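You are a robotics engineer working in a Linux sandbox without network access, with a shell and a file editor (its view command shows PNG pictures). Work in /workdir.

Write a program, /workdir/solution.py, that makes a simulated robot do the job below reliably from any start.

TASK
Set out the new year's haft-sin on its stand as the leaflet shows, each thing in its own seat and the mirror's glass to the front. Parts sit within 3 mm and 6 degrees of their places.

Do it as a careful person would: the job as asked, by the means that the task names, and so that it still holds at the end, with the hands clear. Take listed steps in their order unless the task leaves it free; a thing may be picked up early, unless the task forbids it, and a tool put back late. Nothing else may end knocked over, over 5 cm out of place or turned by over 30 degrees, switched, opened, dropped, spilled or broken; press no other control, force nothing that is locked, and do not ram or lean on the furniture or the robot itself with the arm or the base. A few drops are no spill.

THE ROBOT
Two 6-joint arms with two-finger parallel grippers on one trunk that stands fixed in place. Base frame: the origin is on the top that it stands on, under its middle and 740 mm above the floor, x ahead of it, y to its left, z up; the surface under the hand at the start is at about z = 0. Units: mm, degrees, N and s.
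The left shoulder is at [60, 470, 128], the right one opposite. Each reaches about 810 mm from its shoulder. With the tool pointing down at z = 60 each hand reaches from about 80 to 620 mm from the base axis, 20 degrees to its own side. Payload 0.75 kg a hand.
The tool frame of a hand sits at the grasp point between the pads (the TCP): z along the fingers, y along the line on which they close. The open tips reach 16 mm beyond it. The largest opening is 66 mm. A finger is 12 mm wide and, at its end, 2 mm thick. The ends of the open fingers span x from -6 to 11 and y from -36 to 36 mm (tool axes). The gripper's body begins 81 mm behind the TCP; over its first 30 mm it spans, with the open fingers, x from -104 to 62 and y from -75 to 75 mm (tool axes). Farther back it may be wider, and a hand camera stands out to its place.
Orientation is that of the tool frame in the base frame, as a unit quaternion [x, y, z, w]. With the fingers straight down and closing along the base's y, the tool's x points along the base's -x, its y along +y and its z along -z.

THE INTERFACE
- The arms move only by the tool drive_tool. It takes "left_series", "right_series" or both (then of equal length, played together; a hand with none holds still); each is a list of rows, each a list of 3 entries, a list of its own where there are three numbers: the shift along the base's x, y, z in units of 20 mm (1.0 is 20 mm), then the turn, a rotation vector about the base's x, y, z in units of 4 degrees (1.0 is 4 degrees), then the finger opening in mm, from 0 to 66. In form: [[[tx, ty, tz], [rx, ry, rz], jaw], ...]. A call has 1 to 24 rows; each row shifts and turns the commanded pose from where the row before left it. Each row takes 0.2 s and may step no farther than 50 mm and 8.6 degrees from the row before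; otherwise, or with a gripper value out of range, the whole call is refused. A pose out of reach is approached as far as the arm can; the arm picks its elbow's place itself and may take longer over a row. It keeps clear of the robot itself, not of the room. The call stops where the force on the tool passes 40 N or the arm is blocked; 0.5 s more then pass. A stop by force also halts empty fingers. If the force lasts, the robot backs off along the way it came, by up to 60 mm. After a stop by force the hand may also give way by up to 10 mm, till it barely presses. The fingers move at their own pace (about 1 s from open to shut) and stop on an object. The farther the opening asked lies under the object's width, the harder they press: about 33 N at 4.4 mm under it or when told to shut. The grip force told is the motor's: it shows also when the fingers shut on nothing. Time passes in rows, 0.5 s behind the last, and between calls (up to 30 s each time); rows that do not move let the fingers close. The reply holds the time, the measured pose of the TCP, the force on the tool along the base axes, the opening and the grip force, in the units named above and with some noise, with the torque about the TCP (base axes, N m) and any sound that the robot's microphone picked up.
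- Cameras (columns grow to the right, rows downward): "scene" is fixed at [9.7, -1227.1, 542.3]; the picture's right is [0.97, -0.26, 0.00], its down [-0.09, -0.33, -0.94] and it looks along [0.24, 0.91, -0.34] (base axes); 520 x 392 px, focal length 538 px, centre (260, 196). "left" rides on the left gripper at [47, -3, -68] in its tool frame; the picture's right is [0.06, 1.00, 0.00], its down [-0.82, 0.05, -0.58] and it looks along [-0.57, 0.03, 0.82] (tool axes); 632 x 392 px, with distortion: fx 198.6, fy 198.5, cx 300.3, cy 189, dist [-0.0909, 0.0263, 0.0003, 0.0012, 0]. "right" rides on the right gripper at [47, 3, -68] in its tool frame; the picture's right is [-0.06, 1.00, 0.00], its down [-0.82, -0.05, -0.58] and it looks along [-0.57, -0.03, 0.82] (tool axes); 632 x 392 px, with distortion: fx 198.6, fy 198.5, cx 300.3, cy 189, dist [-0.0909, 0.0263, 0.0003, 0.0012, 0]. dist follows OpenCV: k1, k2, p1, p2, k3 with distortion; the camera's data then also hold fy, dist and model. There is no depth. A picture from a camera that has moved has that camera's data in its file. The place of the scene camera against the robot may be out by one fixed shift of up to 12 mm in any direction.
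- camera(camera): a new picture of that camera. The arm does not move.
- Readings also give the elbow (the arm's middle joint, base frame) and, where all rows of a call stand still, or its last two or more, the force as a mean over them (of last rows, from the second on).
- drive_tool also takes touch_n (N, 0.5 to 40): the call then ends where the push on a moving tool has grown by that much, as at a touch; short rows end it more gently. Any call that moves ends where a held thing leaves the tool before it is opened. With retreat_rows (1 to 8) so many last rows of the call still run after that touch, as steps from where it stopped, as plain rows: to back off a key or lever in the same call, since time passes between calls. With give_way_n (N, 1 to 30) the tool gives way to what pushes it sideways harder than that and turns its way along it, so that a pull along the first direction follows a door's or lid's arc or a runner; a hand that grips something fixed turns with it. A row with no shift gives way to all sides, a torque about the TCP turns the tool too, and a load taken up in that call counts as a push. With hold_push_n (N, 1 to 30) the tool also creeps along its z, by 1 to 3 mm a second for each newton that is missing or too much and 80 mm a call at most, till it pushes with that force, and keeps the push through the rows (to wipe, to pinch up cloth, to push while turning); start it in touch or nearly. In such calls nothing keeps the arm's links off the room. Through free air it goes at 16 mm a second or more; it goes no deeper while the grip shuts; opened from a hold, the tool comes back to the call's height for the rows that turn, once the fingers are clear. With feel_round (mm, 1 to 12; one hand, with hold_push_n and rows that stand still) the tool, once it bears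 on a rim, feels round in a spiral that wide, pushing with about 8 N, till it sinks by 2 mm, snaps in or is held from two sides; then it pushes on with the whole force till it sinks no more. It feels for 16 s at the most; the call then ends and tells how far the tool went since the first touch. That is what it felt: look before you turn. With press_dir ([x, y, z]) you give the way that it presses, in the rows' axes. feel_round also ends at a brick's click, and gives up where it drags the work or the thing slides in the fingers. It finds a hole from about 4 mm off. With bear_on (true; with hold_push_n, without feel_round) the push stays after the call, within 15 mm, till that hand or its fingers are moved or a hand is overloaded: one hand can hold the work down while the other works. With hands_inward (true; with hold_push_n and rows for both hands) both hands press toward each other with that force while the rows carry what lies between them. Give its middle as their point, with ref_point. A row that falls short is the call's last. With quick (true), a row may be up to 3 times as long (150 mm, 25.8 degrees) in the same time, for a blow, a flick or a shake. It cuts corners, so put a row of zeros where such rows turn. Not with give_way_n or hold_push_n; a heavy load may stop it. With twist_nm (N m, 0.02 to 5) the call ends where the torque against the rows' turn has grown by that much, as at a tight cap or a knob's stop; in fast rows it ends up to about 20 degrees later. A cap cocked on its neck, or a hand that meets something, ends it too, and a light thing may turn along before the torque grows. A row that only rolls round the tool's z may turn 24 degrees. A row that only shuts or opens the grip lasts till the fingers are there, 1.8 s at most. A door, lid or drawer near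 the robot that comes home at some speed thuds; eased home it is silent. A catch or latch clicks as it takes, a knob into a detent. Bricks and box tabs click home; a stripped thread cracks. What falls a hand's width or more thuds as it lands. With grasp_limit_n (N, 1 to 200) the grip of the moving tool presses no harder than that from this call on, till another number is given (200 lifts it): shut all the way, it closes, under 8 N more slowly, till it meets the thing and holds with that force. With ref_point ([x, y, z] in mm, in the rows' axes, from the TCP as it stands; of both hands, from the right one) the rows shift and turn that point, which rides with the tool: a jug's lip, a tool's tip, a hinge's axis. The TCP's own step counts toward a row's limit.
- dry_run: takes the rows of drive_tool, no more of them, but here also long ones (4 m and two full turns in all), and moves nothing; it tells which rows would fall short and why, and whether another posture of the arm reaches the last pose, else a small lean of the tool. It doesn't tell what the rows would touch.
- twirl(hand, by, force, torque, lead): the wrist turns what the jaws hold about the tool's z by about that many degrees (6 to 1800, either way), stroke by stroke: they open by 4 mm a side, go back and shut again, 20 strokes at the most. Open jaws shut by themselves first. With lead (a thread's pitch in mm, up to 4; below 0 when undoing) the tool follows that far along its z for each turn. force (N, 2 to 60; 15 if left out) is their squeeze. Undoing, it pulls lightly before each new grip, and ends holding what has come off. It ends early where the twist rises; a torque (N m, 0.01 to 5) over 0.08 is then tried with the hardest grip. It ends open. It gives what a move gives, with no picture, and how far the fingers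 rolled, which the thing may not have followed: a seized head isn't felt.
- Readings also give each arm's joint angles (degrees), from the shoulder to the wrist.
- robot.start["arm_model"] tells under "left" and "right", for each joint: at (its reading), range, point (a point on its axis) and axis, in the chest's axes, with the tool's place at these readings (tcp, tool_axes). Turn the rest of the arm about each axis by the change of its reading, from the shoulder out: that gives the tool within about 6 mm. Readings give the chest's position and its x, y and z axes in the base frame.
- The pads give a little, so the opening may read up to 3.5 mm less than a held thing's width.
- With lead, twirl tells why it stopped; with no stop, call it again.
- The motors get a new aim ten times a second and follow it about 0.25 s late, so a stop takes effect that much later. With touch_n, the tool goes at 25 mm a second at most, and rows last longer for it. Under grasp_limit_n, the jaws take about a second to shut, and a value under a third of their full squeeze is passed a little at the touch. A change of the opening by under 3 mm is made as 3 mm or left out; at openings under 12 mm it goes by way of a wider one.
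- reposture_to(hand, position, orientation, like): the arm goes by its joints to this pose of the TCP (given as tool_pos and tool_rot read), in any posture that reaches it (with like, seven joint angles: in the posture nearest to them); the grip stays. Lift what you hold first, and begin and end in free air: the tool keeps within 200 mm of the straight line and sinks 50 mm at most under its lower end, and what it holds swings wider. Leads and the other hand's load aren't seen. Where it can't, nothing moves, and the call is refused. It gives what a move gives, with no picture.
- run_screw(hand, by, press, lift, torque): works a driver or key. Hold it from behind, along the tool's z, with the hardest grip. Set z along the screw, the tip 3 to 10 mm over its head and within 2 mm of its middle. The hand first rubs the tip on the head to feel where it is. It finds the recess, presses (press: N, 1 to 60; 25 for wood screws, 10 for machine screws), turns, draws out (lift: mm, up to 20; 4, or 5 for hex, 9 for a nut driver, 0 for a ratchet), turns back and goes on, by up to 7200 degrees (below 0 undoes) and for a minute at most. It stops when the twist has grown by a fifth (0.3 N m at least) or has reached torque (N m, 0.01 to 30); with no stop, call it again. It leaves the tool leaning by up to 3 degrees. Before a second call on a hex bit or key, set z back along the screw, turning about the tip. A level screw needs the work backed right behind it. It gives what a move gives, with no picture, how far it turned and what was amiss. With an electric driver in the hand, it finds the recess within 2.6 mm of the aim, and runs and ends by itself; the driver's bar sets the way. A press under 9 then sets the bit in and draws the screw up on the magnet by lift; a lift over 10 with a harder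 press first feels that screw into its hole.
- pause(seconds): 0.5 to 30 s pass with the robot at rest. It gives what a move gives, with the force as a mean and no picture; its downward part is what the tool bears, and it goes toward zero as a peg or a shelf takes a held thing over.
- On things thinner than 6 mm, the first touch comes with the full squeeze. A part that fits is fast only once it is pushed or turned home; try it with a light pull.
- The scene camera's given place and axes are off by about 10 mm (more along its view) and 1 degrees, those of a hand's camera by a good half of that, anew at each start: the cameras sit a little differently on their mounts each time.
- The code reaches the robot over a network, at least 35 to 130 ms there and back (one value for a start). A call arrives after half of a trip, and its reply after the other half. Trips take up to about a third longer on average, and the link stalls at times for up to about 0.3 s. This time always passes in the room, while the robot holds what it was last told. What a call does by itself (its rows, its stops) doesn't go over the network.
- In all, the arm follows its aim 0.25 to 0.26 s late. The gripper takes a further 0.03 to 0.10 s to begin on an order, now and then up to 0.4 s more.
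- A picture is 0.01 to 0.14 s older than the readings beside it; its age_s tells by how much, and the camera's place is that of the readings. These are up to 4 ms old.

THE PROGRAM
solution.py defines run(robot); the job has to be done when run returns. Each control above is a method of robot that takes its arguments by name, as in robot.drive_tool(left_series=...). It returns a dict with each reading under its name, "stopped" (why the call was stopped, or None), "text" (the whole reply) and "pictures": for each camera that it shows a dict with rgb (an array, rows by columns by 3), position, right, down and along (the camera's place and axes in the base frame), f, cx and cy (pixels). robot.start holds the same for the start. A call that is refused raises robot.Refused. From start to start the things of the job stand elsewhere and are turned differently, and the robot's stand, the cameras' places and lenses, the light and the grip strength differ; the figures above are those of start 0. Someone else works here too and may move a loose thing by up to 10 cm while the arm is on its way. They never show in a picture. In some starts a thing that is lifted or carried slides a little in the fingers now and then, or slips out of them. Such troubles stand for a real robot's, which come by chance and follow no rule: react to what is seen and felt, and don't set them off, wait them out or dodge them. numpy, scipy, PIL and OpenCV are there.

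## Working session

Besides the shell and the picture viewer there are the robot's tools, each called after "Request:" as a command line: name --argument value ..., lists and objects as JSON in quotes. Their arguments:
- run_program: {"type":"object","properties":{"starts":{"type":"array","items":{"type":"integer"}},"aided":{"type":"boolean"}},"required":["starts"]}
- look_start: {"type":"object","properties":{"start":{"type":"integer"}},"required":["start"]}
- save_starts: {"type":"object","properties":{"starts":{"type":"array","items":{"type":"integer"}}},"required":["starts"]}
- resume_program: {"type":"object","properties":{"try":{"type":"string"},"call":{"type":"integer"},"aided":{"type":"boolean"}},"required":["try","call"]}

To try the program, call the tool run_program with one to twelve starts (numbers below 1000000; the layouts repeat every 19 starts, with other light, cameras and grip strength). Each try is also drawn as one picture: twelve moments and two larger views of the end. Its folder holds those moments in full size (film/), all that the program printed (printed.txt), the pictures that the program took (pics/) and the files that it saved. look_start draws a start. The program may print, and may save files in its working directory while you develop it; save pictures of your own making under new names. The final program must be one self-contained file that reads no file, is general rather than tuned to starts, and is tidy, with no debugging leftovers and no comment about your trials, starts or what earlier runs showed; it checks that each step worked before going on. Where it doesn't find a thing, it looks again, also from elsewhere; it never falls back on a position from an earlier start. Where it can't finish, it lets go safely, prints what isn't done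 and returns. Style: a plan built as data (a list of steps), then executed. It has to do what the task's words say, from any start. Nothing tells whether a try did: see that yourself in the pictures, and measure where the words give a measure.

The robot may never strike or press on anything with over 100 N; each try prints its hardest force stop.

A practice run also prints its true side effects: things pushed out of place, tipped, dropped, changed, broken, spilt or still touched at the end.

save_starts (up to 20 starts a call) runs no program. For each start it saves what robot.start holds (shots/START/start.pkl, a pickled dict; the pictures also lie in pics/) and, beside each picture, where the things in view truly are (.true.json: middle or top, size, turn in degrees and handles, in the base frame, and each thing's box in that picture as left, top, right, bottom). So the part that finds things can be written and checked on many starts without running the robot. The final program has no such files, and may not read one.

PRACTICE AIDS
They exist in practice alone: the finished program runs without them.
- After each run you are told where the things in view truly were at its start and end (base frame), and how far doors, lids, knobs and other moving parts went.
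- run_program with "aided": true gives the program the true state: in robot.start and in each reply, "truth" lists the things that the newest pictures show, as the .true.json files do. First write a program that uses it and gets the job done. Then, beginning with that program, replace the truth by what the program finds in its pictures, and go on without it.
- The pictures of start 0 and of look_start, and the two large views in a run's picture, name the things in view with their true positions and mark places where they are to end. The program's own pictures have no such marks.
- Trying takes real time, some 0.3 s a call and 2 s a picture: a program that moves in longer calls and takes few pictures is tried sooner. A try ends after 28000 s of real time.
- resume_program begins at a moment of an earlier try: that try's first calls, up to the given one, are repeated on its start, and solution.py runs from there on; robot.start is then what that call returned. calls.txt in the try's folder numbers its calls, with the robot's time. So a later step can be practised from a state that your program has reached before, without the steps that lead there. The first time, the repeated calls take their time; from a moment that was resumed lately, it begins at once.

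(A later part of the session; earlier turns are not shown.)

```bash
cd /workdir; wc -l src/*.py; cat src/a_geom.py src/b_shape.py
```

```text
  137 src/a_geom.py
  243 src/b_shape.py
  274 src/c_view.py
  202 src/d_arm.py
  208 src/e_see.py
  185 src/f_plan.py
  195 src/g_work.py
  305 src/h_hand.py
  229 src/i_job.py
 1978 total
"""Sets out the haft-sin on its stand, step by step as the leaflet shows.

Each arm first calibrates itself and its camera on the stand and on its own
fingers.  Things are found by their colours, measured by fitting their outlines
to the hand cameras' pictures, and looked at again before they are gripped,
in the hand, and in their seats.  Units: mm, degrees, N.
"""
import copy
import itertools
from contextlib import suppress
from dataclasses import dataclass, field, replace
from functools import lru_cache

import cv2
import numpy as np
from scipy.optimize import least_squares
from scipy.spatial.transform import Rotation

# ------------------------------------------------------------------ geometry

X, Y, Z = np.eye(3)
ORIGIN = np.zeros(3)


def turn(axis, degrees):
    """Rotation matrices about an axis, one for each angle given."""
    x, y, z = axis
    cross = np.array([[0, -z, y], [z, 0, -x], [-y, x, 0]])
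    angle = np.radians(degrees)[..., None, None]
    return np.eye(3) + np.sin(angle) * cross + (1 - np.cos(angle)) * (cross @ cross)


def from_rotvec(vector):
    return Rotation.from_rotvec(vector, degrees=True).as_matrix()


def to_rotvec(matrix):
    return Rotation.from_matrix(matrix).as_rotvec(degrees=True)


def frame(position=(0, 0, 0), rotation=np.eye(3)):
    """4 x 4 poses from positions and rotation matrices."""
    batch = np.broadcast_shapes(np.shape(position)[:-1], np.shape(rotation)[:-2])
    pose = np.zeros(batch + (4, 4))
    pose[..., :3, :3], pose[..., :3, 3], pose[..., 3, 3] = rotation, position, 1
    return pose


inverse = np.linalg.inv
length = np.linalg.norm


def carry(pose, points):
    """Points given in a pose's own axes, in the axes that the pose is given in."""
    points = np.asarray(points, float)
    if points.ndim == 1:
        return pose[..., :3, :3] @ points + pose[..., :3, 3]
    return points @ np.swapaxes(pose[..., :3, :3], -1, -2) + pose[..., None, :3, 3]


def shifted(pose, shift):
    return frame(shift) @ pose


def nudged(pose, step, pivot=ORIGIN):
    """The pose shifted by step[:3] and turned by step[3:] about a point of its own."""
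    rotation = from_rotvec(step[..., 3:]) @ pose[..., :3, :3]
    return frame(carry(pose, pivot) + step[..., :3] - rotation @ pivot, rotation)


def offset(pose, origin, pivot=ORIGIN):
    """The step that nudges origin to pose."""
    turned = pose[..., :3, :3] @ np.swapaxes(origin[..., :3, :3], -1, -2)
    return np.concatenate([carry(pose, pivot) - carry(origin, pivot), to_rotvec(turned)], -1)


def angle_between(a, b):
    return np.degrees(np.arccos(np.clip(a @ b / length(a) / length(b), -1, 1)))


def righting(axis, to=Z):
    """The least rotation that lays one unit vector along another."""
    normal = np.cross(axis, to)
    if length(normal) < 1e-9:
        return np.eye(3) if axis @ to > 0 else turn(X, 180)
    return turn(normal / length(normal), angle_between(axis, to))


def pointing(heading, lean):
    """Tool rotation: fingers down, leaning by `lean` toward the compass `heading`."""
    return turn(Z, heading) @ turn(Y, 180 - np.asarray(lean, float))


# ---------------------------------------------------------------- kinematics

UPPER_ARM = np.array([59.55, 0, 300])
FOREARM, HAND = 300.0, 199.7
JOINT_LOW = np.array([-165, -80, 32, -100, 18, -165])
JOINT_HIGH = np.array([165, 65, 172, 100, 121, 165])


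class Linkage:
    """An arm's nominal geometry; `sense` is the way its waist and rolls count."""

    def __init__(self, shoulder, sense):
        self.shoulder, self.sense = np.array(shoulder, float), sense

    def forward(self, joints):
        waist, lift, elbow, roll, pitch, twist = np.moveaxis(joints, -1, 0)
        upper = turn(Z, self.sense * waist) @ turn(Y, lift)
        fore = upper @ turn(Y, elbow)
        hand = fore @ turn(Z, self.sense * roll) @ turn(Y, pitch) @ turn(Z, self.sense * twist)
        tip = self.shoulder + upper @ UPPER_ARM + fore[..., 2] * FOREARM + hand[..., 2] * HAND
        return frame(tip, hand)

    def elbow(self, joints):
        return self.shoulder + turn(Z, self.sense * joints[..., 0]) @ turn(Y, joints[..., 1]) @ UPPER_ARM

    def solve(self, pose):
        """Joint angles for tool poses; the elbow comes out straight beyond reach."""
        wrist = pose[..., :3, 3] - pose[..., :3, 2] * HAND - self.shoulder
        upper = length(UPPER_ARM)
        kink = np.degrees(np.arctan2(UPPER_ARM[0], UPPER_ARM[2]))
        span = length(wrist, axis=-1).clip(10, upper + FOREARM - 1e-6)
        heading = np.degrees(np.arctan2(wrist[..., 1], wrist[..., 0]))
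        slope = np.arctan2(length(wrist[..., :2], axis=-1), wrist[..., 2])
        at_shoulder = np.arccos((upper ** 2 + span ** 2 - FOREARM ** 2) / (2 * upper * span))
        at_elbow = np.arccos((upper ** 2 + FOREARM ** 2 - span ** 2) / (2 * upper * FOREARM))
        lift, elbow = np.degrees(slope - at_shoulder) - kink, 180 - np.degrees(at_elbow) + kink
        hand = np.swapaxes(turn(Z, heading) @ turn(Y, lift + elbow), -1, -2) @ pose[..., :3, :3]
        roll = np.degrees(np.arctan2(hand[..., 1, 2], hand[..., 0, 2]))
        pitch = np.degrees(np.arccos(hand[..., 2, 2].clip(-1, 1)))
        twist = np.degrees(np.arctan2(hand[..., 2, 1], -hand[..., 2, 0]))
        return np.stack([self.sense * heading, lift, elbow,
                         self.sense * roll, pitch, self.sense * twist], -1)


# -------------------------------------------------------------------- shapes

@dataclass(eq=False)
class Piece:
    """A convex part of a thing, or a flat patch (decal) on such a part."""
    points: np.ndarray
    colour: str
    decals: list = field(default_factory=list)
    dark: bool = False      # it looks darker than whatever lies round it
    crisp: bool = True      # its border with the thing's other pieces shows
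    floor: float = -np.inf  # its outline is only true above this height,
    mouth: float = 0        # or where it is seen through an opening of this radius there

    def faces(self, eye):
        a, b, c = self.points[np.arange(3) * len(self.points) // 3]
        return np.cross(b - a, c - a) @ (eye - a) > 0

    def shows(self, points, eye):
        shown = points[:, 2] > self.floor
        if self.mouth and eye[2] > self.floor:
            level = points + (eye - points) * (self.floor - points[:, 2:]) / (eye[2] - points[:, 2:])
            shown |= length(level[:, :2], axis=1) < self.mouth
        return shown


def sunk(shape, depth, mouth=0):
    """A shape whose lowest part is down in a seat."""
    return [replace(piece, floor=max(piece.floor, depth), mouth=mouth, decals=sunk(piece.decals, depth, mouth))
            for piece in shape]


def ring(radius, z, x=0.0, y=0.0, count=40):
    angles = np.arange(count) * 2 * np.pi / count
    return np.c_[x + radius * np.cos(angles), y + radius * np.sin(angles), np.full(count, z)]


def lathed(colour, *profile, at=(0, 0), decals=(), **looks):
    """A piece turned about an upright axis through (radius, height) points."""
    return Piece(np.vstack([ring(*point, *at) for point in profile]), colour, list(decals), **looks)


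def polygon(*corners):
    """Points along a polygon's sides, close enough together to be cut off behind a camera."""
    corners = np.array(corners, float)
    return np.vstack([np.linspace(a, b, int(length(b - a) / 10) + 1, endpoint=False)
                      for a, b in zip(corners, np.roll(corners, -1, 0))])


def rectangle(x0, x1, y0, y1, z):
    return polygon((x0, y0, z), (x1, y0, z), (x1, y1, z), (x0, y1, z))


def block(colour, x0, x1, y0, y1, z0, z1, decals=(), **looks):
    top = rectangle(x0, x1, y0, y1, z1)
    return Piece(np.vstack([rectangle(x0, x1, y0, y1, z0), top]), colour,
                 [Piece(top, colour), *decals], **looks)


def finger_shape(jaw, sections):
    """Both fingers from (z, x from, x to, inner y, outer y) cuts, y beyond the opening."""
    points = np.array([(x, jaw / 2 + y, z) for z, x0, x1, y0, y1 in sections
                       for x in (x0, x1) for y in (y0, y1)])
    return [Piece(points * [1, side, 1], "finger", dark=True, floor=sections[-1][0] + 2)
            for side in (1, -1)]


def arch(x, *corners):
    """The corners of a pointed arch that faces the front, from its (y, z) corners on one side."""
    return np.array([(x, -y, z) for y, z in corners] + [(x, y, z) for y, z in corners[-2::-1]])


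def mirror_shape():
    rim = [(49.3, 19), (49.3, 100.5), (35.3, 128), (0, 149.8)]
    glass = arch(-5.8, (41.3, 26), (41.3, 96.7), (29.5, 120), (0, 138.7))
    return [Piece(np.vstack([arch(x, *rim) for x in (-5.8, 5.8)]), "gold",
                  [Piece(glass, "any", floor=30)], floor=24)]


def garlic_shape():
    """Eight cloves under a neck."""
    angles = np.radians(np.linspace(-22.5, 22.5, 5))
    ridge = np.c_[np.cos(angles), np.sin(angles), 0 * angles] * (1 + 0.046 * np.cos(8 * angles))[:, None]
    profile = [(0, 0), (8.9, 0), (16.7, 5.6), (19.8, 14.3), (16.5, 25.1), (5.7, 32.6)]
    clove = np.vstack([radius * ridge + z * Z for radius, z in profile])
    return ([Piece(carry(frame(rotation=turn(Z, 45 * number)), clove), "lilac", crisp=False) for number in range(8)]
            + [lathed("lilac", profile[-1], (2.8, 40.2), crisp=False)])


def stand_shape():
    def hole(outline):
        return Piece(outline, "wood", dark=True)

    board = [hole(ring(SEAT_RADIUS, BOARD_TOP, x, y)) for x, ys in BOWL_ROWS for y in ys]
    step = [hole(ring(SEAT_RADIUS, STEP_TOP, BACK_ROW, side * STICK_Y)) for side in (1, -1)]
    slot = hole(rectangle(BACK_ROW - 4.1, BACK_ROW + 4.1, -25.3, 25.3, STEP_TOP))
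    cups = [lathed("gold", (8, 25), (20.2, 38), (20.2, 39.7), at=(0, side * CUP_Y), floor=36)
            for side in (1, -1)]
    return [block("wood", -108, 108, -168, 168, TRAY_TOP, BOARD_TOP, board, dark=True, floor=10),
            block("wood", 44.1, 108, -168, 168, BOARD_TOP, STEP_TOP, step + [slot], dark=True), *cups]


FINGERTIP = [(14.7, -1.0, 8.8, 0, 1.7), (-20, -13.9, 15.6, 3.6, 17.5)]
FINGER_PARTS = [[FINGERTIP[0], (-36, -19.8, 19, 5.2, 25)],
                [(-32, -19, 19, 4.8, 25), (-45, -24, 26, 5, 45), (-75, -34, 26, 6, 50)]]

# The stand, in its own axes: origin on the table under its middle, x to its back.
TRAY_TOP, BOARD_TOP, STEP_TOP = 6.0, 23.7, 41.5
FRONT_ROW, MIDDLE_ROW, BACK_ROW = -73.9, -3.9, 76.1
BOWL_ROWS = [(FRONT_ROW, (-114, -38, 38, 114)), (MIDDLE_ROW, (-76, 0, 76))]
SEAT_RADIUS, SEAT_DEPTH, STICK_Y, CUP_Y = 16.4, 8.5, 122.1, 142.0
STAND = stand_shape()


@dataclass(eq=False)
class Kind:
    """A kind of thing, in its own axes: origin under its foot, z up."""
    name: str
    shape: list
    signs: list          # (colour, points) to know it by; "not red" is for points round it
    radius: float
    height: float
    hold: float          # the height at which it is gripped
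    width: float         # how wide it is there
    squeeze: float       # the force that it is gripped with
    count: int = 1
    round: bool = True
    stands: bool = True  # without a holder or a seat
    spins: tuple = (0,)  # turns about its axis that make it look different
    holds: tuple = ()    # other heights at which it can be gripped once it has fallen

    @property
    def points(self):
        return np.vstack([piece.points for piece in self.shape])

    @property
    def body(self):
        """Signs that hold however it lies: points all through it, and its telling colours."""
        colours = {p.colour for piece in self.shape for p in (piece, *piece.decals)} - {"any", "white", "brown"}
        inner = np.vstack([0.8 * piece.points + 0.2 * piece.points.mean(0) for piece in self.shape])
        return [(" or ".join(sorted(colours)), inner[np.linspace(0, len(inner) - 1, 53).astype(int)])]

    def resting(self, rotation):
        """Its pose on a level floor, turned like this, with its middle over the origin."""
        middle = rotation[:, 2] * self.height / 2
        return frame((-middle[0], -middle[1], -(self.points @ rotation[2]).min()), rotation)

    def rests(self):
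        """A round thing's poses on a level floor: upright, and on each side that it may come to lie on."""
        radii, heights = length(self.points[:, :2], axis=1), self.points[:, 2]
        hull = cv2.convexHull(np.float32(np.c_[np.r_[radii, -radii], np.r_[heights, heights]]))[:, 0]
        tilts = {round(np.degrees(np.arctan2(up, out)) / 8) * 8
                 for out, up in np.roll(hull, -1, 0) - hull if up >= 0 and np.hypot(out, up) > 4.5}
        return [self.resting(turn(Z, heading) @ turn(Y, tilt))
                for tilt in tilts | {0} for heading in (range(0, 360, 10) if 0 < tilt < 175 else [0])]


def spots(*rings):
    return np.vstack([ring(radius, z, count=12 if radius > 5 else 3) for radius, z in rings])


def bowl(name, glaze, filling, height=34, *heap):
    rim = [Piece(ring(28.1, 34.2), glaze), Piece(ring(24.9, 34.2), filling, dark=filling in ("wine", "grass"))]
    shape = [lathed(glaze, (15.8, 0.3), (15.8, 9.8), crisp=False),
             lathed(glaze, (15.8, 9.8), (26.1, 17), (28.1, 22), (28.1, 34.2), decals=rim), *heap]
    signs = [(filling, spots((5, 34), (18, 34))), (glaze, spots((26.5, 34))),
             ("not " + filling, spots((40, 34)))]
    return Kind(name, shape, signs, 28.3, height, hold=27, width=56.2, squeeze=28)


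def egg(name, paint):
    heights, radii = [0, 4, 10, 17, 25, 33, 40, 45, 48], [7, 12, 16.8, 18.9, 18.7, 16.2, 13, 8.4, 2]
    cuts = [0, 14.8, 17.8, 22.7, 27.1, 34.3, 36.5, 48]
    shape = [lathed(colour, *[(np.interp(z, heights, radii), z)
                              for z in [low, high] + [z for z in heights if low < z < high]])
             for colour, low, high in zip([paint, "gold"] * 4, cuts, cuts[1:])]
    signs = [(paint, spots((2, 42), (9, 41))), ("not " + paint, spots((26, 28)))]
    return Kind(name, shape, signs, 19, 48, hold=20, width=37.8, squeeze=22)


APPLE = Kind("apple", [lathed("red", (8.7, 0), (17.9, 8.6), (21.2, 20), (19, 33)),
                       lathed("red", (19, 33), (10.6, 38.8)), lathed("any", (0.9, 36), (0.9, 42), dark=True)],
             [("red", spots((4, 30), (12, 28), (18, 24))), ("not red", spots((28, 22)))],
             21.3, 42, hold=27, width=41, squeeze=18)
GARLIC = Kind("garlic", garlic_shape(),
              [("lilac", spots((4, 24), (10, 20), (16, 16))), ("not lilac", spots((27, 16)))],
              21, 40, hold=21.5, width=39, squeeze=18, spins=np.arange(0, 45, 7.5))
STICK = Kind("candlestick",
             [lathed("gold", (15.8, 0), (15.8, 8), crisp=False, decals=[Piece(ring(15.8, 8), "gold")]),
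              lathed("gold", (7, 14), (8.1, 22), (6.2, 32), crisp=False),
              lathed("gold", (6.2, 32), (9.2, 41), (6, 46), crisp=False),
              lathed("gold", (17, 48.5), (17, 50.5)),
              lathed("gold", (10.6, 50.5), (10.6, 66.5), crisp=False,
                     decals=[Piece(ring(10.6, 66.5), "gold"), Piece(ring(6.9, 64.5), "any", dark=True)])],
             [("gold", spots((2, 25), (13, 50))), ("gold", spots((11, 4))), ("gold", spots((9, 65))),
              ("not gold", spots((25, 56)))],
             17, 67, hold=59, width=21.2, squeeze=25, count=2)
CANDLE = Kind("candle", [lathed("red", (5.9, 0), (6.2, 77.5), (2.4, 85.3))],
              [("red", spots((2, 55), (2, 75))), ("red", spots((2, 28), (2, 40))),
               ("not red", spots((16, 75)))],
              6.5, 90, hold=66, width=12.4, squeeze=18, count=2, stands=False, holds=(50, 34))
MIRROR = Kind("mirror", mirror_shape(),
              [("gold", arch(0, (31, 124), (15, 135), (0, 144))),
               ("gold", [(0, 45, z) for z in range(40, 110, 15)]),
               ("gold", [(0, -45, z) for z in range(40, 110, 15)])],
              50, 150, hold=140, width=11.6, squeeze=33, round=False, stands=False)
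COIN_BOWL = bowl("coin bowl", "blue", "gold", 37)
SUMAC_BOWL = bowl("sumac bowl", "white", "wine", 41)
PURPLE_BOWL = bowl("purple bowl", "purple", "purple")
YELLOW_BOWL = bowl("yellow bowl", "gold", "gold")
PUDDING_BOWL = bowl("pudding bowl", "pink", "brown")
OLEASTER_BOWL = bowl("oleaster bowl", "green", "brown", 42)
SPROUT_BOWL = bowl("sprout bowl", "teal", "grass", 62,
                   lathed("pink", (22.5, 42), (22.5, 45.4), decals=[Piece(ring(22.5, 45.4), "grass", dark=True)]),
                   lathed("grass", (21, 45.4), (23, 60), floor=np.inf))
RED_EGG, BLUE_EGG = egg("red egg", "red"), egg("blue egg", "blue")
KINDS = [STICK, CANDLE, MIRROR, OLEASTER_BOWL, SPROUT_BOWL, PUDDING_BOWL, BLUE_EGG, RED_EGG,
         PURPLE_BOWL, COIN_BOWL, YELLOW_BOWL, SUMAC_BOWL, GARLIC, APPLE]


@dataclass(eq=False)
class Thing:
    """A thing in the room, and where it was last seen."""
    kind: Kind
    pose: np.ndarray
    home: np.ndarray = None  # its pose when it last stood beside the stand

    @property
    def place(self):
        return self.pose[:3, 3]

    @property
    def middle(self):
        return carry(self.pose, Z * self.kind.height / 2)

    @property
    def heights(self):
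        return carry(self.pose, self.kind.points)[:, 2]

    @property
    def toppled(self):
        return bool(angle_between(self.pose[:3, 2], Z) > 20)
```

```bash
cd /workdir; cat src/c_view.py src/d_arm.py
```

```text
# ------------------------------------------------------------------ pictures

# Hue, saturation and value, with the table as white.
COLOURS = {
    "red": ((-10, 9), (0.42, 1), (0.45, 2)),
    "gold": ((35, 52), (0.33, 1), (0.45, 2)),
    "green": ((110, 150), (0.16, 1), (0.5, 2)),
    "grass": ((72, 150), (0.28, 1), (0, 0.62)),
    "teal": ((175, 198), (0.2, 1), (0.45, 2)),
    "blue": ((212, 234), (0.2, 1), (0.4, 2)),
    "purple": ((254, 282), (0.22, 1), (0, 2)),
    "lilac": ((240, 310), (0.035, 0.16), (0.55, 2)),
    "pink": ((305, 352), (0.09, 0.3), (0.8, 2)),
    "wine": ((330, 351), (0.2, 0.7), (0, 0.75)),
    "brown": ((5, 26), (0.22, 0.7), (0, 0.85)),
    "wood": ((10, 27), (0.16, 0.8), (0, 1.0)),
    "white": ((0, 360), (0, 0.13), (0.8, 2)),
}
TONES = np.float32([[0.35, 1.2, 0.4], [0.45, -1.2, 0.4], [0.2, 0, -0.8]])  # brightness and two tints


def within(values, low, high):
    """1 between two bounds, fading to 0 a third beyond either."""
    return np.minimum(3 * values / max(low, 1e-6) - 2, 4 - 3 * values / high).clip(0, 1)


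class View:
    """A hand camera's picture, undistorted, and the pose it was taken from."""

    BORDER = np.array([24, 16])

    def __init__(self, picture, joints, jaw):
        self.joints, self.jaw = joints, jaw
        self.pose = self.tool = None
        self.focal = np.array([picture["f"], picture.get("fy", picture["f"])])
        centre = np.array([picture["cx"], picture["cy"]])
        self.centre = centre + self.BORDER
        raw = np.asarray(picture["rgb"], np.float32) / 255
        self.size = np.array(raw.shape[1::-1]) + 2 * self.BORDER
        lens = [np.c_[np.r_[np.diag(self.focal), [[0, 0]]], np.r_[c, 1]] for c in (centre, self.centre)]
        maps = cv2.initUndistortRectifyMap(lens[0], np.array(picture.get("dist", [0.] * 5), float),
                                           None, lens[1], tuple(self.size.tolist()), cv2.CV_32FC1)
        self.inside = cv2.remap(np.ones(raw.shape[:2], np.uint8), *maps, cv2.INTER_NEAREST)
        rgb = cv2.remap(raw, *maps, cv2.INTER_CUBIC, borderMode=cv2.BORDER_REPLICATE)
        rgb = cv2.GaussianBlur(rgb / self.white(raw), (0, 0), 0.6).clip(0.01, None)
        self.tones = rgb @ TONES
        self.hsv = cv2.cvtColor(rgb, cv2.COLOR_RGB2HSV).astype(np.float16)

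    @staticmethod
    def white(raw):
        """The colour of the pale table and tray in this picture."""
        pixels = cv2.blur(raw, (5, 5))[::4, ::4].reshape(-1, 3)
        top, bottom = pixels.max(1), pixels.min(1)
        pale = (bottom > 0.68 * top) & (top > 0.55 * np.percentile(top, 95))
        if pale.sum() < 50:
            return np.float32([0.8, 0.8, 0.8])
        unclipped = pale & (top < 0.97)
        tinted = pixels[unclipped if unclipped.sum() > 50 else pale]
        tint = np.median(tinted / tinted.mean(1, keepdims=True), 0)
        return (tint * np.median(pixels[pale].mean(1))).astype(np.float32)

    def like(self, colour, pixels):
        """How much each of these pixels looks like a named colour, from 0 to 1."""
        hue, saturation, value = np.moveaxis(lookup(self.hsv, pixels).astype(np.float32), -1, 0)
        (first, last), saturations, values = COLOURS[colour]
        off_hue = abs((hue - (first + last) / 2 + 180) % 360 - 180) - (last - first) / 2
        return (1 - off_hue / 8).clip(0, 1) * within(saturation, *saturations) * within(value, *values)

    def agreement(self, pixels, pieces):
        """From 0.4 to 1: whether each pixel has the colour of its piece."""
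        colours, found = np.array([piece.colour for piece in pieces]), np.full(pixels.shape[:-1], 0.5)
        for colour in COLOURS.keys() & set(colours):
            found[..., colours == colour] = self.like(colour, pixels[..., colours == colour, :])
        return 0.4 + 0.6 * found

    def pixels(self, local):
        """Pixels of points given in the camera's own axes."""
        return local[..., :2] / np.maximum(local[..., 2:], 1e-3) * self.focal + self.centre

    def project(self, points):
        return self.pixels(carry(inverse(self.pose), points))

    def on_level(self, pixels, height):
        """Where the rays through these pixels meet a level plane."""
        flat = (np.asarray(pixels, float) - self.centre) / self.focal
        rays = np.concatenate([flat, np.ones(flat.shape[:-1] + (1,))], -1) @ self.pose[:3, :3].T
        eye = self.pose[:3, 3]
        return eye + rays * (height - eye[2]) / np.minimum(rays[..., 2:], -1e-3)

    def hulls(self, shape, pose):
        """(piece, its hull in pixels, the hull's corners on the thing), back to front."""
        local = inverse(self.pose) @ pose
        eye = inverse(local)[:3, 3]
        for solid in sorted(shape, key=lambda s: -abs(s.points[:, 2].mean() - eye[2])):
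            for piece in [solid] + [d for d in solid.decals if d.faces(eye)]:
                seen = carry(local, piece.points)
                ahead = seen[:, 2] > 3
                if ahead.sum() >= 3:
                    pixels = self.pixels(seen[ahead])
                    order = cv2.convexHull(pixels.astype(np.float32), returnPoints=False)[:, 0]
                    yield piece, pixels[order], piece.points[ahead][order]

    def paint(self, hulls):
        """A picture of which hull lies on top at each pixel, counted from 1."""
        labels = np.zeros(self.size[::-1], np.uint8)
        for number, (_, pixels, _) in enumerate(hulls, 1):
            cv2.fillConvexPoly(labels, np.rint(pixels * 16).astype(np.int32), number % 256 or 1, shift=4)
        return labels

    def unhidden(self, bodies=()):
        """The pixels that neither the fingers nor these (shape, pose) bodies cover."""
        bodies = list(bodies) + [(finger_shape(self.jaw, part), self.tool) for part in FINGER_PARTS]
        covered = self.paint(h for shape, pose in bodies for h in self.hulls(shape, pose))
        free = (self.inside > 0) & (covered == 0)
        return cv2.erode(free.astype(np.uint8), np.ones((7, 7), np.uint8), borderValue=0)

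    def outline(self, shape, pose, free, spacing=3.0):
        """Visible edge points on the thing, their outward normals and their pieces."""
        hulls = list(self.hulls(shape, pose))
        labels, local = self.paint(hulls), inverse(self.pose) @ pose
        found = [(np.zeros((0, 3)), np.zeros((0, 2)), np.zeros(0, object))]
        for number, (piece, pixels, corners) in enumerate(hulls, 1):
            sides = np.roll(pixels, -1, 0) - pixels
            spans = length(sides, axis=1) + 1e-9
            along = np.arange(0, spans.sum(), spacing)
            side = np.searchsorted(np.cumsum(spans), along, side="right")
            part = (along - (np.cumsum(spans) - spans)[side]) / spans[side]
            after = (side + 1) % len(pixels)
            depth = carry(local, corners)[:, 2]
            weight = part / depth[after] / (part / depth[after] + (1 - part) / depth[side])
            points = corners[side] + (corners[after] - corners[side]) * weight[:, None]
            normals = sides[side, ::-1] * [1, -1] / spans[side, None]
            at = pixels[side] + sides[side] * part[:, None]
            inner = lookup(labels, at - 1.2 * normals).astype(int)
            outer = lookup(labels, at + 1.7 * normals)
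            own = (inner >= number) & (inner <= number + len(piece.decals))
            keep = own & (outer < number) & (lookup(free, at) > 0) & piece.shows(points, inverse(local)[:3, 3])
            if not piece.crisp:
                keep &= outer == 0
            found.append((points[keep], normals[keep], np.full(keep.sum(), piece, object)))
        return [np.concatenate(column) for column in zip(*found)]

    @lru_cache(maxsize=6)
    def slopes(self, blur):
        """The brightness's two slopes, and the products of the slopes of all three tones."""
        soft = cv2.GaussianBlur(self.tones, (0, 0), blur)
        across, down = (cv2.Sobel(soft, cv2.CV_32F, *way, scale=blur / 3) for way in ((1, 0), (0, 1)))
        products = [(a * b) @ np.ones(3, np.float32) for a, b in ((across, across), (across, down), (down, down))]
        return [across[..., 0].copy(), down[..., 0].copy(), *products]

    def contrast(self, pixels, normals, dark, blur):
        """How clearly an edge runs through each pixel, square to its normal, from 0 to 1."""
        at, (u, v) = pixels.astype(np.float32), normals.T.astype(np.float32)
        x, y, xx, xy, yy = (cv2.remap(image, at, None, cv2.INTER_LINEAR) for image in self.slopes(blur))
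        square = (u * u * xx + 2 * u * v * xy + v * v * yy).clip(0)
        strength = np.where(dark, u * x + v * y, np.sqrt(square)) - np.sqrt((xx + yy - square).clip(0))
        return strength.clip(0) / (abs(strength) + 0.1)

    def edges(self, pixels, normals, dark, reach):
        """Distance along each normal to the likeliest edge, and that edge's strength."""
        steps = np.arange(-reach - 1.5, reach + 1.51, 0.5)
        at = (pixels[:, None] + normals[:, None] * steps[:, None]).astype(np.float32)
        tones = cv2.remap(self.tones, at, None, cv2.INTER_LINEAR, borderMode=cv2.BORDER_REPLICATE)
        slope, steps = tones[:, 4:] - tones[:, :-4], steps[2:-2]
        slope = np.where(dark[:, None], slope[..., 0], length(slope, axis=2))
        middle = slope[:, 1:-1]
        peak = (middle >= slope[:, :-2]) & (middle > slope[:, 2:]) & (middle > 0.02)
        merit = peak * np.sqrt(middle.clip(0, 0.4)) * np.exp(-(steps[1:-1] / reach) ** 2)
        rows, best = np.arange(len(pixels)), merit.argmax(1) + 1
        before, top, after = (slope[rows, best + k] for k in (-1, 0, 1))
        finer = (0.25 * (before - after) / np.minimum(before - 2 * top + after, -1e-9)).clip(-0.5, 0.5)
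        return steps[best] + finer, top * (merit.max(1) > 0)


def lookup(image, pixels):
    """The image's values at the nearest pixels; zero beyond its border."""
    column, row = np.moveaxis(np.rint(pixels).astype(int), -1, 0)
    inside = (column >= 0) & (column < image.shape[1]) & (row >= 0) & (row < image.shape[0])
    values = image[row * inside, column * inside]
    values[~inside] = 0
    return values


@dataclass
class Fit:
    """A pose fitted to edges, what they tell of it, and how many agree in place and in colour."""
    pose: np.ndarray
    information: np.ndarray
    hits: int = 0
    share: float = 0.0
    merit: float = 0.0


def surest(fit, freer):
    """A fit, unless one that was left more freedom is clearly better."""
    return freer if freer.merit > 1.12 * fit.merit + 3 else fit


def edge_scores(looks, shape, guess, poses, blur):
    """How well the outlines for poses near a guess lie on the pictures' edges."""
    scores = -1e-6 * length(offset(poses, guess), axis=1)
    for view, free in looks:
        points, normals, pieces = view.outline(shape, guess, free, spacing=2 + 2 * blur)
        if len(points):
            pixels = view.pixels(carry(inverse(view.pose) @ poses, points))
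            dark = np.array([piece.dark for piece in pieces])
            scores += (view.contrast(pixels, normals, dark, blur) * lookup(free, pixels)
                       * view.agreement(pixels - 1.5 * normals, pieces)).sum(1)
    return scores


def area_scores(looks, shape, guess, poses, pivot):
    """How many patches have the right colour, less those that don't, for a shape shifted from a guess."""
    scores = np.zeros(len(poses))
    for view, free in looks:
        hulls = list(view.hulls(shape, guess))
        labels = view.paint(hulls)[::3, ::3]
        shifts = view.project(carry(poses, pivot)) - view.project(carry(guess, pivot))
        for number, (piece, _, _) in enumerate(hulls, 1):
            if piece.colour not in ("any", "white"):
                pixels = 3 * np.argwhere(labels == number)[:, ::-1] + shifts[:, None]
                scores += ((view.like(piece.colour, pixels) - 0.4) * lookup(free, pixels)).sum(1)
    return scores


def ranked(looks, shape, guess, poses, blur):
    return poses[np.argsort(-edge_scores(looks, shape, guess, poses, blur))]


def lattice(spans, spacings):
    """Every step, in three shifts and three turns, on a grid within the spans."""
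    counts = np.ceil(np.array(spans) / spacings - 0.25).astype(int)
    return np.array(list(itertools.product(*[range(-n, n + 1) for n in counts]))) * spacings


def fit_edges(looks, shape, guess, spread, reaches, anchor=None, pivot=ORIGIN):
    """Moves a shape till its outline lies on the edges in (view, free mask) looks.

    `spread` tells how far, in three shifts and three turns about the pivot, the
    pose may stray from `anchor` (the guess, if none is given).
    """
    pose, prior = guess, np.diag(1 / np.square(np.array(spread, float)))
    anchor = guess if anchor is None else anchor
    for reach in reaches:
        marks = []
        for view, free in looks:
            points, normals, pieces = view.outline(shape, pose, free)
            if len(points):
                pixels = view.project(carry(pose, points))
                dark = np.array([piece.dark for piece in pieces])
                distance, strength = view.edges(pixels, normals, dark, reach)
                edge = (pixels * normals).sum(1) + distance
                coloured = view.agreement(pixels + normals * (distance[:, None] - 1.5), pieces)
                marks.append((view, points, normals, edge, np.minimum(strength / 0.12, 1), coloured))
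        if not marks:
            return Fit(guess, np.zeros((6, 6)))
        for _ in range(3):
            information, pull = np.zeros((6, 6)), prior @ offset(anchor, pose, pivot)
            hits = total = merit = 0
            for view, points, normals, edge, weight, coloured in marks:
                world = carry(pose, points)
                local = carry(inverse(view.pose), world)
                across = normals * view.focal / local[:, 2:]
                slope = np.c_[across, -(across * local[:, :2]).sum(1) / local[:, 2]] @ view.pose[:3, :3].T
                jacobian = np.c_[slope, np.radians(np.cross(world - carry(pose, pivot), slope))]
                error = edge - (view.pixels(local) * normals).sum(1)
                trust = weight / (1 + (error / (0.3 * reach)) ** 2) ** 2
                information += jacobian.T @ (jacobian * trust[:, None])
                pull += jacobian.T @ (trust * error)
                hits, total = hits + int(((abs(error) < 0.9) & (weight > 0)).sum()), total + len(error)
                merit += coloured @ (np.sqrt(weight) * np.exp(-error ** 2))
            pose = nudged(pose, np.linalg.solve(information + prior, pull), pivot)
    return Fit(pose, information, hits, hits / total, merit)


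# ---------------------------------------------------------------------- arms

class Trouble(Exception):
    """A move or a step didn't go as it should."""


class NoWay(Trouble):
    """A move wasn't begun, for want of room."""


# How far an arm may be out: joint zeros, place of its base, shift and turn of its camera.
FLAW_SPREAD = np.array([2, 1, 1, 4, 4, 5, 10, 10, 4, 6, 6, 6, 0.6, 0.6, 0.6])
LEARNING = np.array([0.25, 0.4, 0.45, 0.25, 0.3, 0.25])  # how much of a joint's miss is put down to sag
OPEN = 66.0


def trailing(joints):
    """By how many degrees gravity pulls each joint off its aim, and friction holds it back."""
    _, lift, elbow, roll, pitch, _ = np.radians(joints).T
    hand = np.sin(lift + elbow) * np.cos(pitch) + np.cos(lift + elbow) * np.sin(pitch) * np.cos(roll)
    weight = 0.2 * np.cos(lift) + np.sin(lift) + 0.75 * np.sin(lift + elbow) + 0.13 * hand
    gravity = np.outer(weight, [0, 0.9, 0, 0, 0, 0]) + np.outer(hand, [0, 0, 0.1, 0, 0.58, 0]) + [0, 0, 0.5, 0, 0, 0]
    return gravity, np.outer(abs(weight), [0, 0.48, 0, 0, 0, 0]) + [0.28, 0.08, 0.42, 0.1, 0.08, 0.25]


def camera_pose(picture):
    axes = np.array([picture[axis] for axis in ("right", "down", "along")]).T
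    return frame(picture["position"], Rotation.from_matrix(axes).as_matrix())


class Arm:
    """An arm and its camera; it drives to true poses despite friction and false readings."""

    def __init__(self, robot, side):
        self.robot, self.side = robot, side
        model = robot.start["arm_model"][side]
        self.linkage = Linkage(np.add(robot.start["chest position"], model["point"][1]),
                               np.sign(model["axis"][0][2]))
        self.flaws, self.sag = np.zeros(len(FLAW_SPREAD)), np.zeros(6)
        self.correction = np.eye(4)              # of the tool's pose, by the latest sight of the stand
        self.jaw, self.load = OPEN, None
        self.grip = self.first_grip = np.eye(4)  # the load's pose in the tool, now and as it was taken
        self.read(robot.pause(seconds=1))
        self.command, self.adrift = self.linkage.forward(self.joints), True  # adrift: it is only a guess
        self.mount = inverse(self.command) @ camera_pose(self.picture())

    def read(self, reply):
        """Takes up a reply; the tool's place refines the joints' rounded angles."""
        joints = np.delete(reply[self.side + "_joint angles"], 2)
        tips = self.linkage.forward(joints + np.eye(7, 6) * 0.01)[:, :3, 3]
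        slope = (tips[:6] - tips[6]).T / 0.01
        miss = reply[self.side + "_tool_pos"] - tips[6]
        self.joints = joints + slope.T @ np.linalg.solve(slope @ slope.T + np.eye(3), miss)
        self.opening = reply[self.side + "_opening"]
        if self.load:
            self.load.pose = self.tool @ self.grip

    def tool_at(self, joints, flaws=None):
        flaws = self.flaws if flaws is None else flaws
        return self.correction @ shifted(self.linkage.forward(joints + flaws[:6]), flaws[6:9])

    def eye(self, flaws=None):
        """The camera's true pose in the tool's axes."""
        return nudged(self.mount, (self.flaws if flaws is None else flaws)[9:])

    def joints_for(self, poses):
        return self.linkage.solve(shifted(inverse(self.correction) @ poses, -self.flaws[6:9])) - self.flaws[:6]

    @property
    def tool(self):
        return self.tool_at(self.joints)

    @property
    def slipped(self):
        return self.load and self.opening < self.load.kind.width - 7

    def picture(self):
        return self.robot.camera(camera=self.side)["pictures"][self.side]

    def look(self):
        view = View(self.picture(), self.joints, self.opening)
        dump(self) #D
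        return self.locate(view)

    def locate(self, view):
        view.tool = self.tool_at(view.joints)
        view.pose = view.tool @ self.eye()
        return view

    def call(self, control, **arguments):
        """Calls a control that moves this arm; it is a Trouble if that stops or falls short."""
        reply = control(**arguments)
        self.read(reply)
        complaint = (self.slipped and f"the {self.load.kind.name} has slipped out" or reply["stopped"]
                     or "out of reach" in reply["text"] and "a pose is out of reach")
        if complaint:
            self.command = self.linkage.forward(self.joints) if reply["stopped"] else self.holding()
            self.adrift = True
            raise Trouble(f"{self.side} arm: {complaint}")

    def reposture(self, pose):
        """Goes to a pose by the joints if it can, after which the commanded pose is known exactly."""
        with suppress(self.robot.Refused):
            self.call(self.robot.reposture_to, hand=self.side, position=list(pose[:3, 3]),
                      orientation=list(Rotation.from_matrix(pose[:3, :3]).as_quat()),
                      like=list(np.insert(self.linkage.solve(pose), 2, 0)))
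            self.command, self.adrift = pose, False
        if self.adrift: note('  reposture refused',self.joints) #D

    def holding(self):
        """The commanded pose that keeps the arm where it is."""
        return self.linkage.forward(self.joints + self.sag - trailing(self.joints[None])[0][0])

    def anchor(self):
        """In free air, makes sure of the commanded pose if it is only a guess."""
        if self.adrift:
            self.reposture(self.holding())

    def send(self, commands, jaw=None, still=2, **options):
        """Plays commanded poses, one to a row, and then rests for some rows."""
        self.jaw = self.jaw if jaw is None else float(np.clip(jaw, 0, OPEN))
        rows = []
        for pose in commands:
            step, self.command = offset(pose, self.command), pose
            count = int(max(length(step[:3]) / 45, length(step[3:]) / 8)) + 1
            rows += [[list(step[:3] / 20 / count), list(step[3:] / 4 / count), self.jaw]] * count
        rows += [[[0, 0, 0], [0, 0, 0], self.jaw]] * still
        for first in range(0, len(rows), 24):
            self.call(self.robot.drive_tool, **{self.side + "_series": rows[first:first + 24]}, **options)

    def steer(self, path, still=2, free=True):
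        """Drives through joint angles, leading each joint by its sag and friction.

        After a move through free air, what is left of the miss corrects the sag.
        """
        path = np.atleast_2d(path)
        steps = np.diff(np.vstack([self.joints, path]), axis=0)
        way = np.sign(steps) * (abs(steps) > 0.01)
        gravity, friction = trailing(path)
        self.send(self.linkage.forward(path + self.sag - gravity + friction * way), still=still)
        if free and not self.adrift:
            self.sag += LEARNING * (path[-1] - self.joints).clip(-1, 1) * abs(way[-1])

    def glide(self, goal, pace=9, free=True):
        """Drives straight to a pose, by about `pace` mm to a row."""
        step = offset(goal, self.tool)
        rows = int(length(step * np.repeat([1, 4], 3)) / pace) + 2
        self.steer(self.joints_for(nudged(self.tool, np.outer(np.arange(1, rows + 1) / rows, step))), free=free)

    def set_jaw(self, jaw, **options):
        self.send([], jaw, still=3, **options)

    def feel_round(self):
        """Feels in a spiral for the seat on whose rim the load bears, and presses it in."""
        with suppress(Trouble):  # to find the seat counts as a stop
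            self.send([], still=3, hold_push_n=4, feel_round=4.5, press_dir=[0, 0, -1])
            self.command, self.adrift = self.holding(), True
        note('  felt',Rec.last['stopped'],[l for l in Rec.last['text'].split('\n') if 'went' in l]) #D

    def at_height(self, joints, point, height):
        """These joint angles with the shoulder turned to bring a point of the tool to a height."""
        joints = np.array(joints)
        for _ in range(3):
            here = carry(self.tool_at(joints), point)
            lever = length(here[:2] - self.linkage.shoulder[:2])
            joints[1] += np.degrees((here[2] - height) / lever)
        return joints

    def landing(self, joints, point, height):
        return carry(self.tool_at(self.at_height(joints, point, height)), point)[:2]

    def line_up(self, pose, point, rise, tolerance):
        """Hovers so that the shoulder alone can then lower a point of the tool to its place.

        Friction makes the big joints coarse, so the last trimming is left to the wrist.
        """
        goal = carry(pose, point)
        hover = self.at_height(self.joints_for(pose), point, goal[2] + rise)
        for attempt in range(7):
            landing = self.landing(self.joints, point, goal[2])
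            miss, wanted = goal[:2] - landing, self.joints.copy()
            astray = abs(hover - self.joints) > [0.3, np.inf, 0.6, 1.5, 1.5, 0.7]
            too_high = carry(self.tool, point)[2] - goal[2] - rise
            note('  line',miss,'dz',too_high,'dq',hover-self.joints) #D
            if astray.any():
                wanted = np.where(astray | (abs(hover - self.joints) > 0.15), hover, wanted)
            elif length(miss) > tolerance + 0.05 * attempt:
                slope = np.array([self.landing(self.joints + step, point, goal[2]) - landing
                                  for step in np.eye(6)[3:5]]).T
                wanted[3:5] += slope.T @ np.linalg.solve(slope @ slope.T + 0.1 * np.eye(2), miss)
            elif abs(too_high) < 0.4 * rise:
                return
            level = self.at_height(wanted, point, goal[2] + rise)
            wanted[1] = level[1] if abs(level[1] - self.joints[1]) > 0.03 * rise else self.joints[1]
            self.steer(np.linspace(self.joints, wanted, int(abs(wanted - self.joints).max() / 1.2) + 2)[1:])

    def lower(self, point, height):
        """Lowers a point of the tool by the shoulder alone; returns the height that it gets to."""
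        rows = int(abs(carry(self.tool, point)[2] - height) / 3) + 2
        self.steer(np.linspace(self.joints, self.at_height(self.joints, point, height), rows + 1)[1:], free=False)
        return carry(self.tool, point)[2]
```

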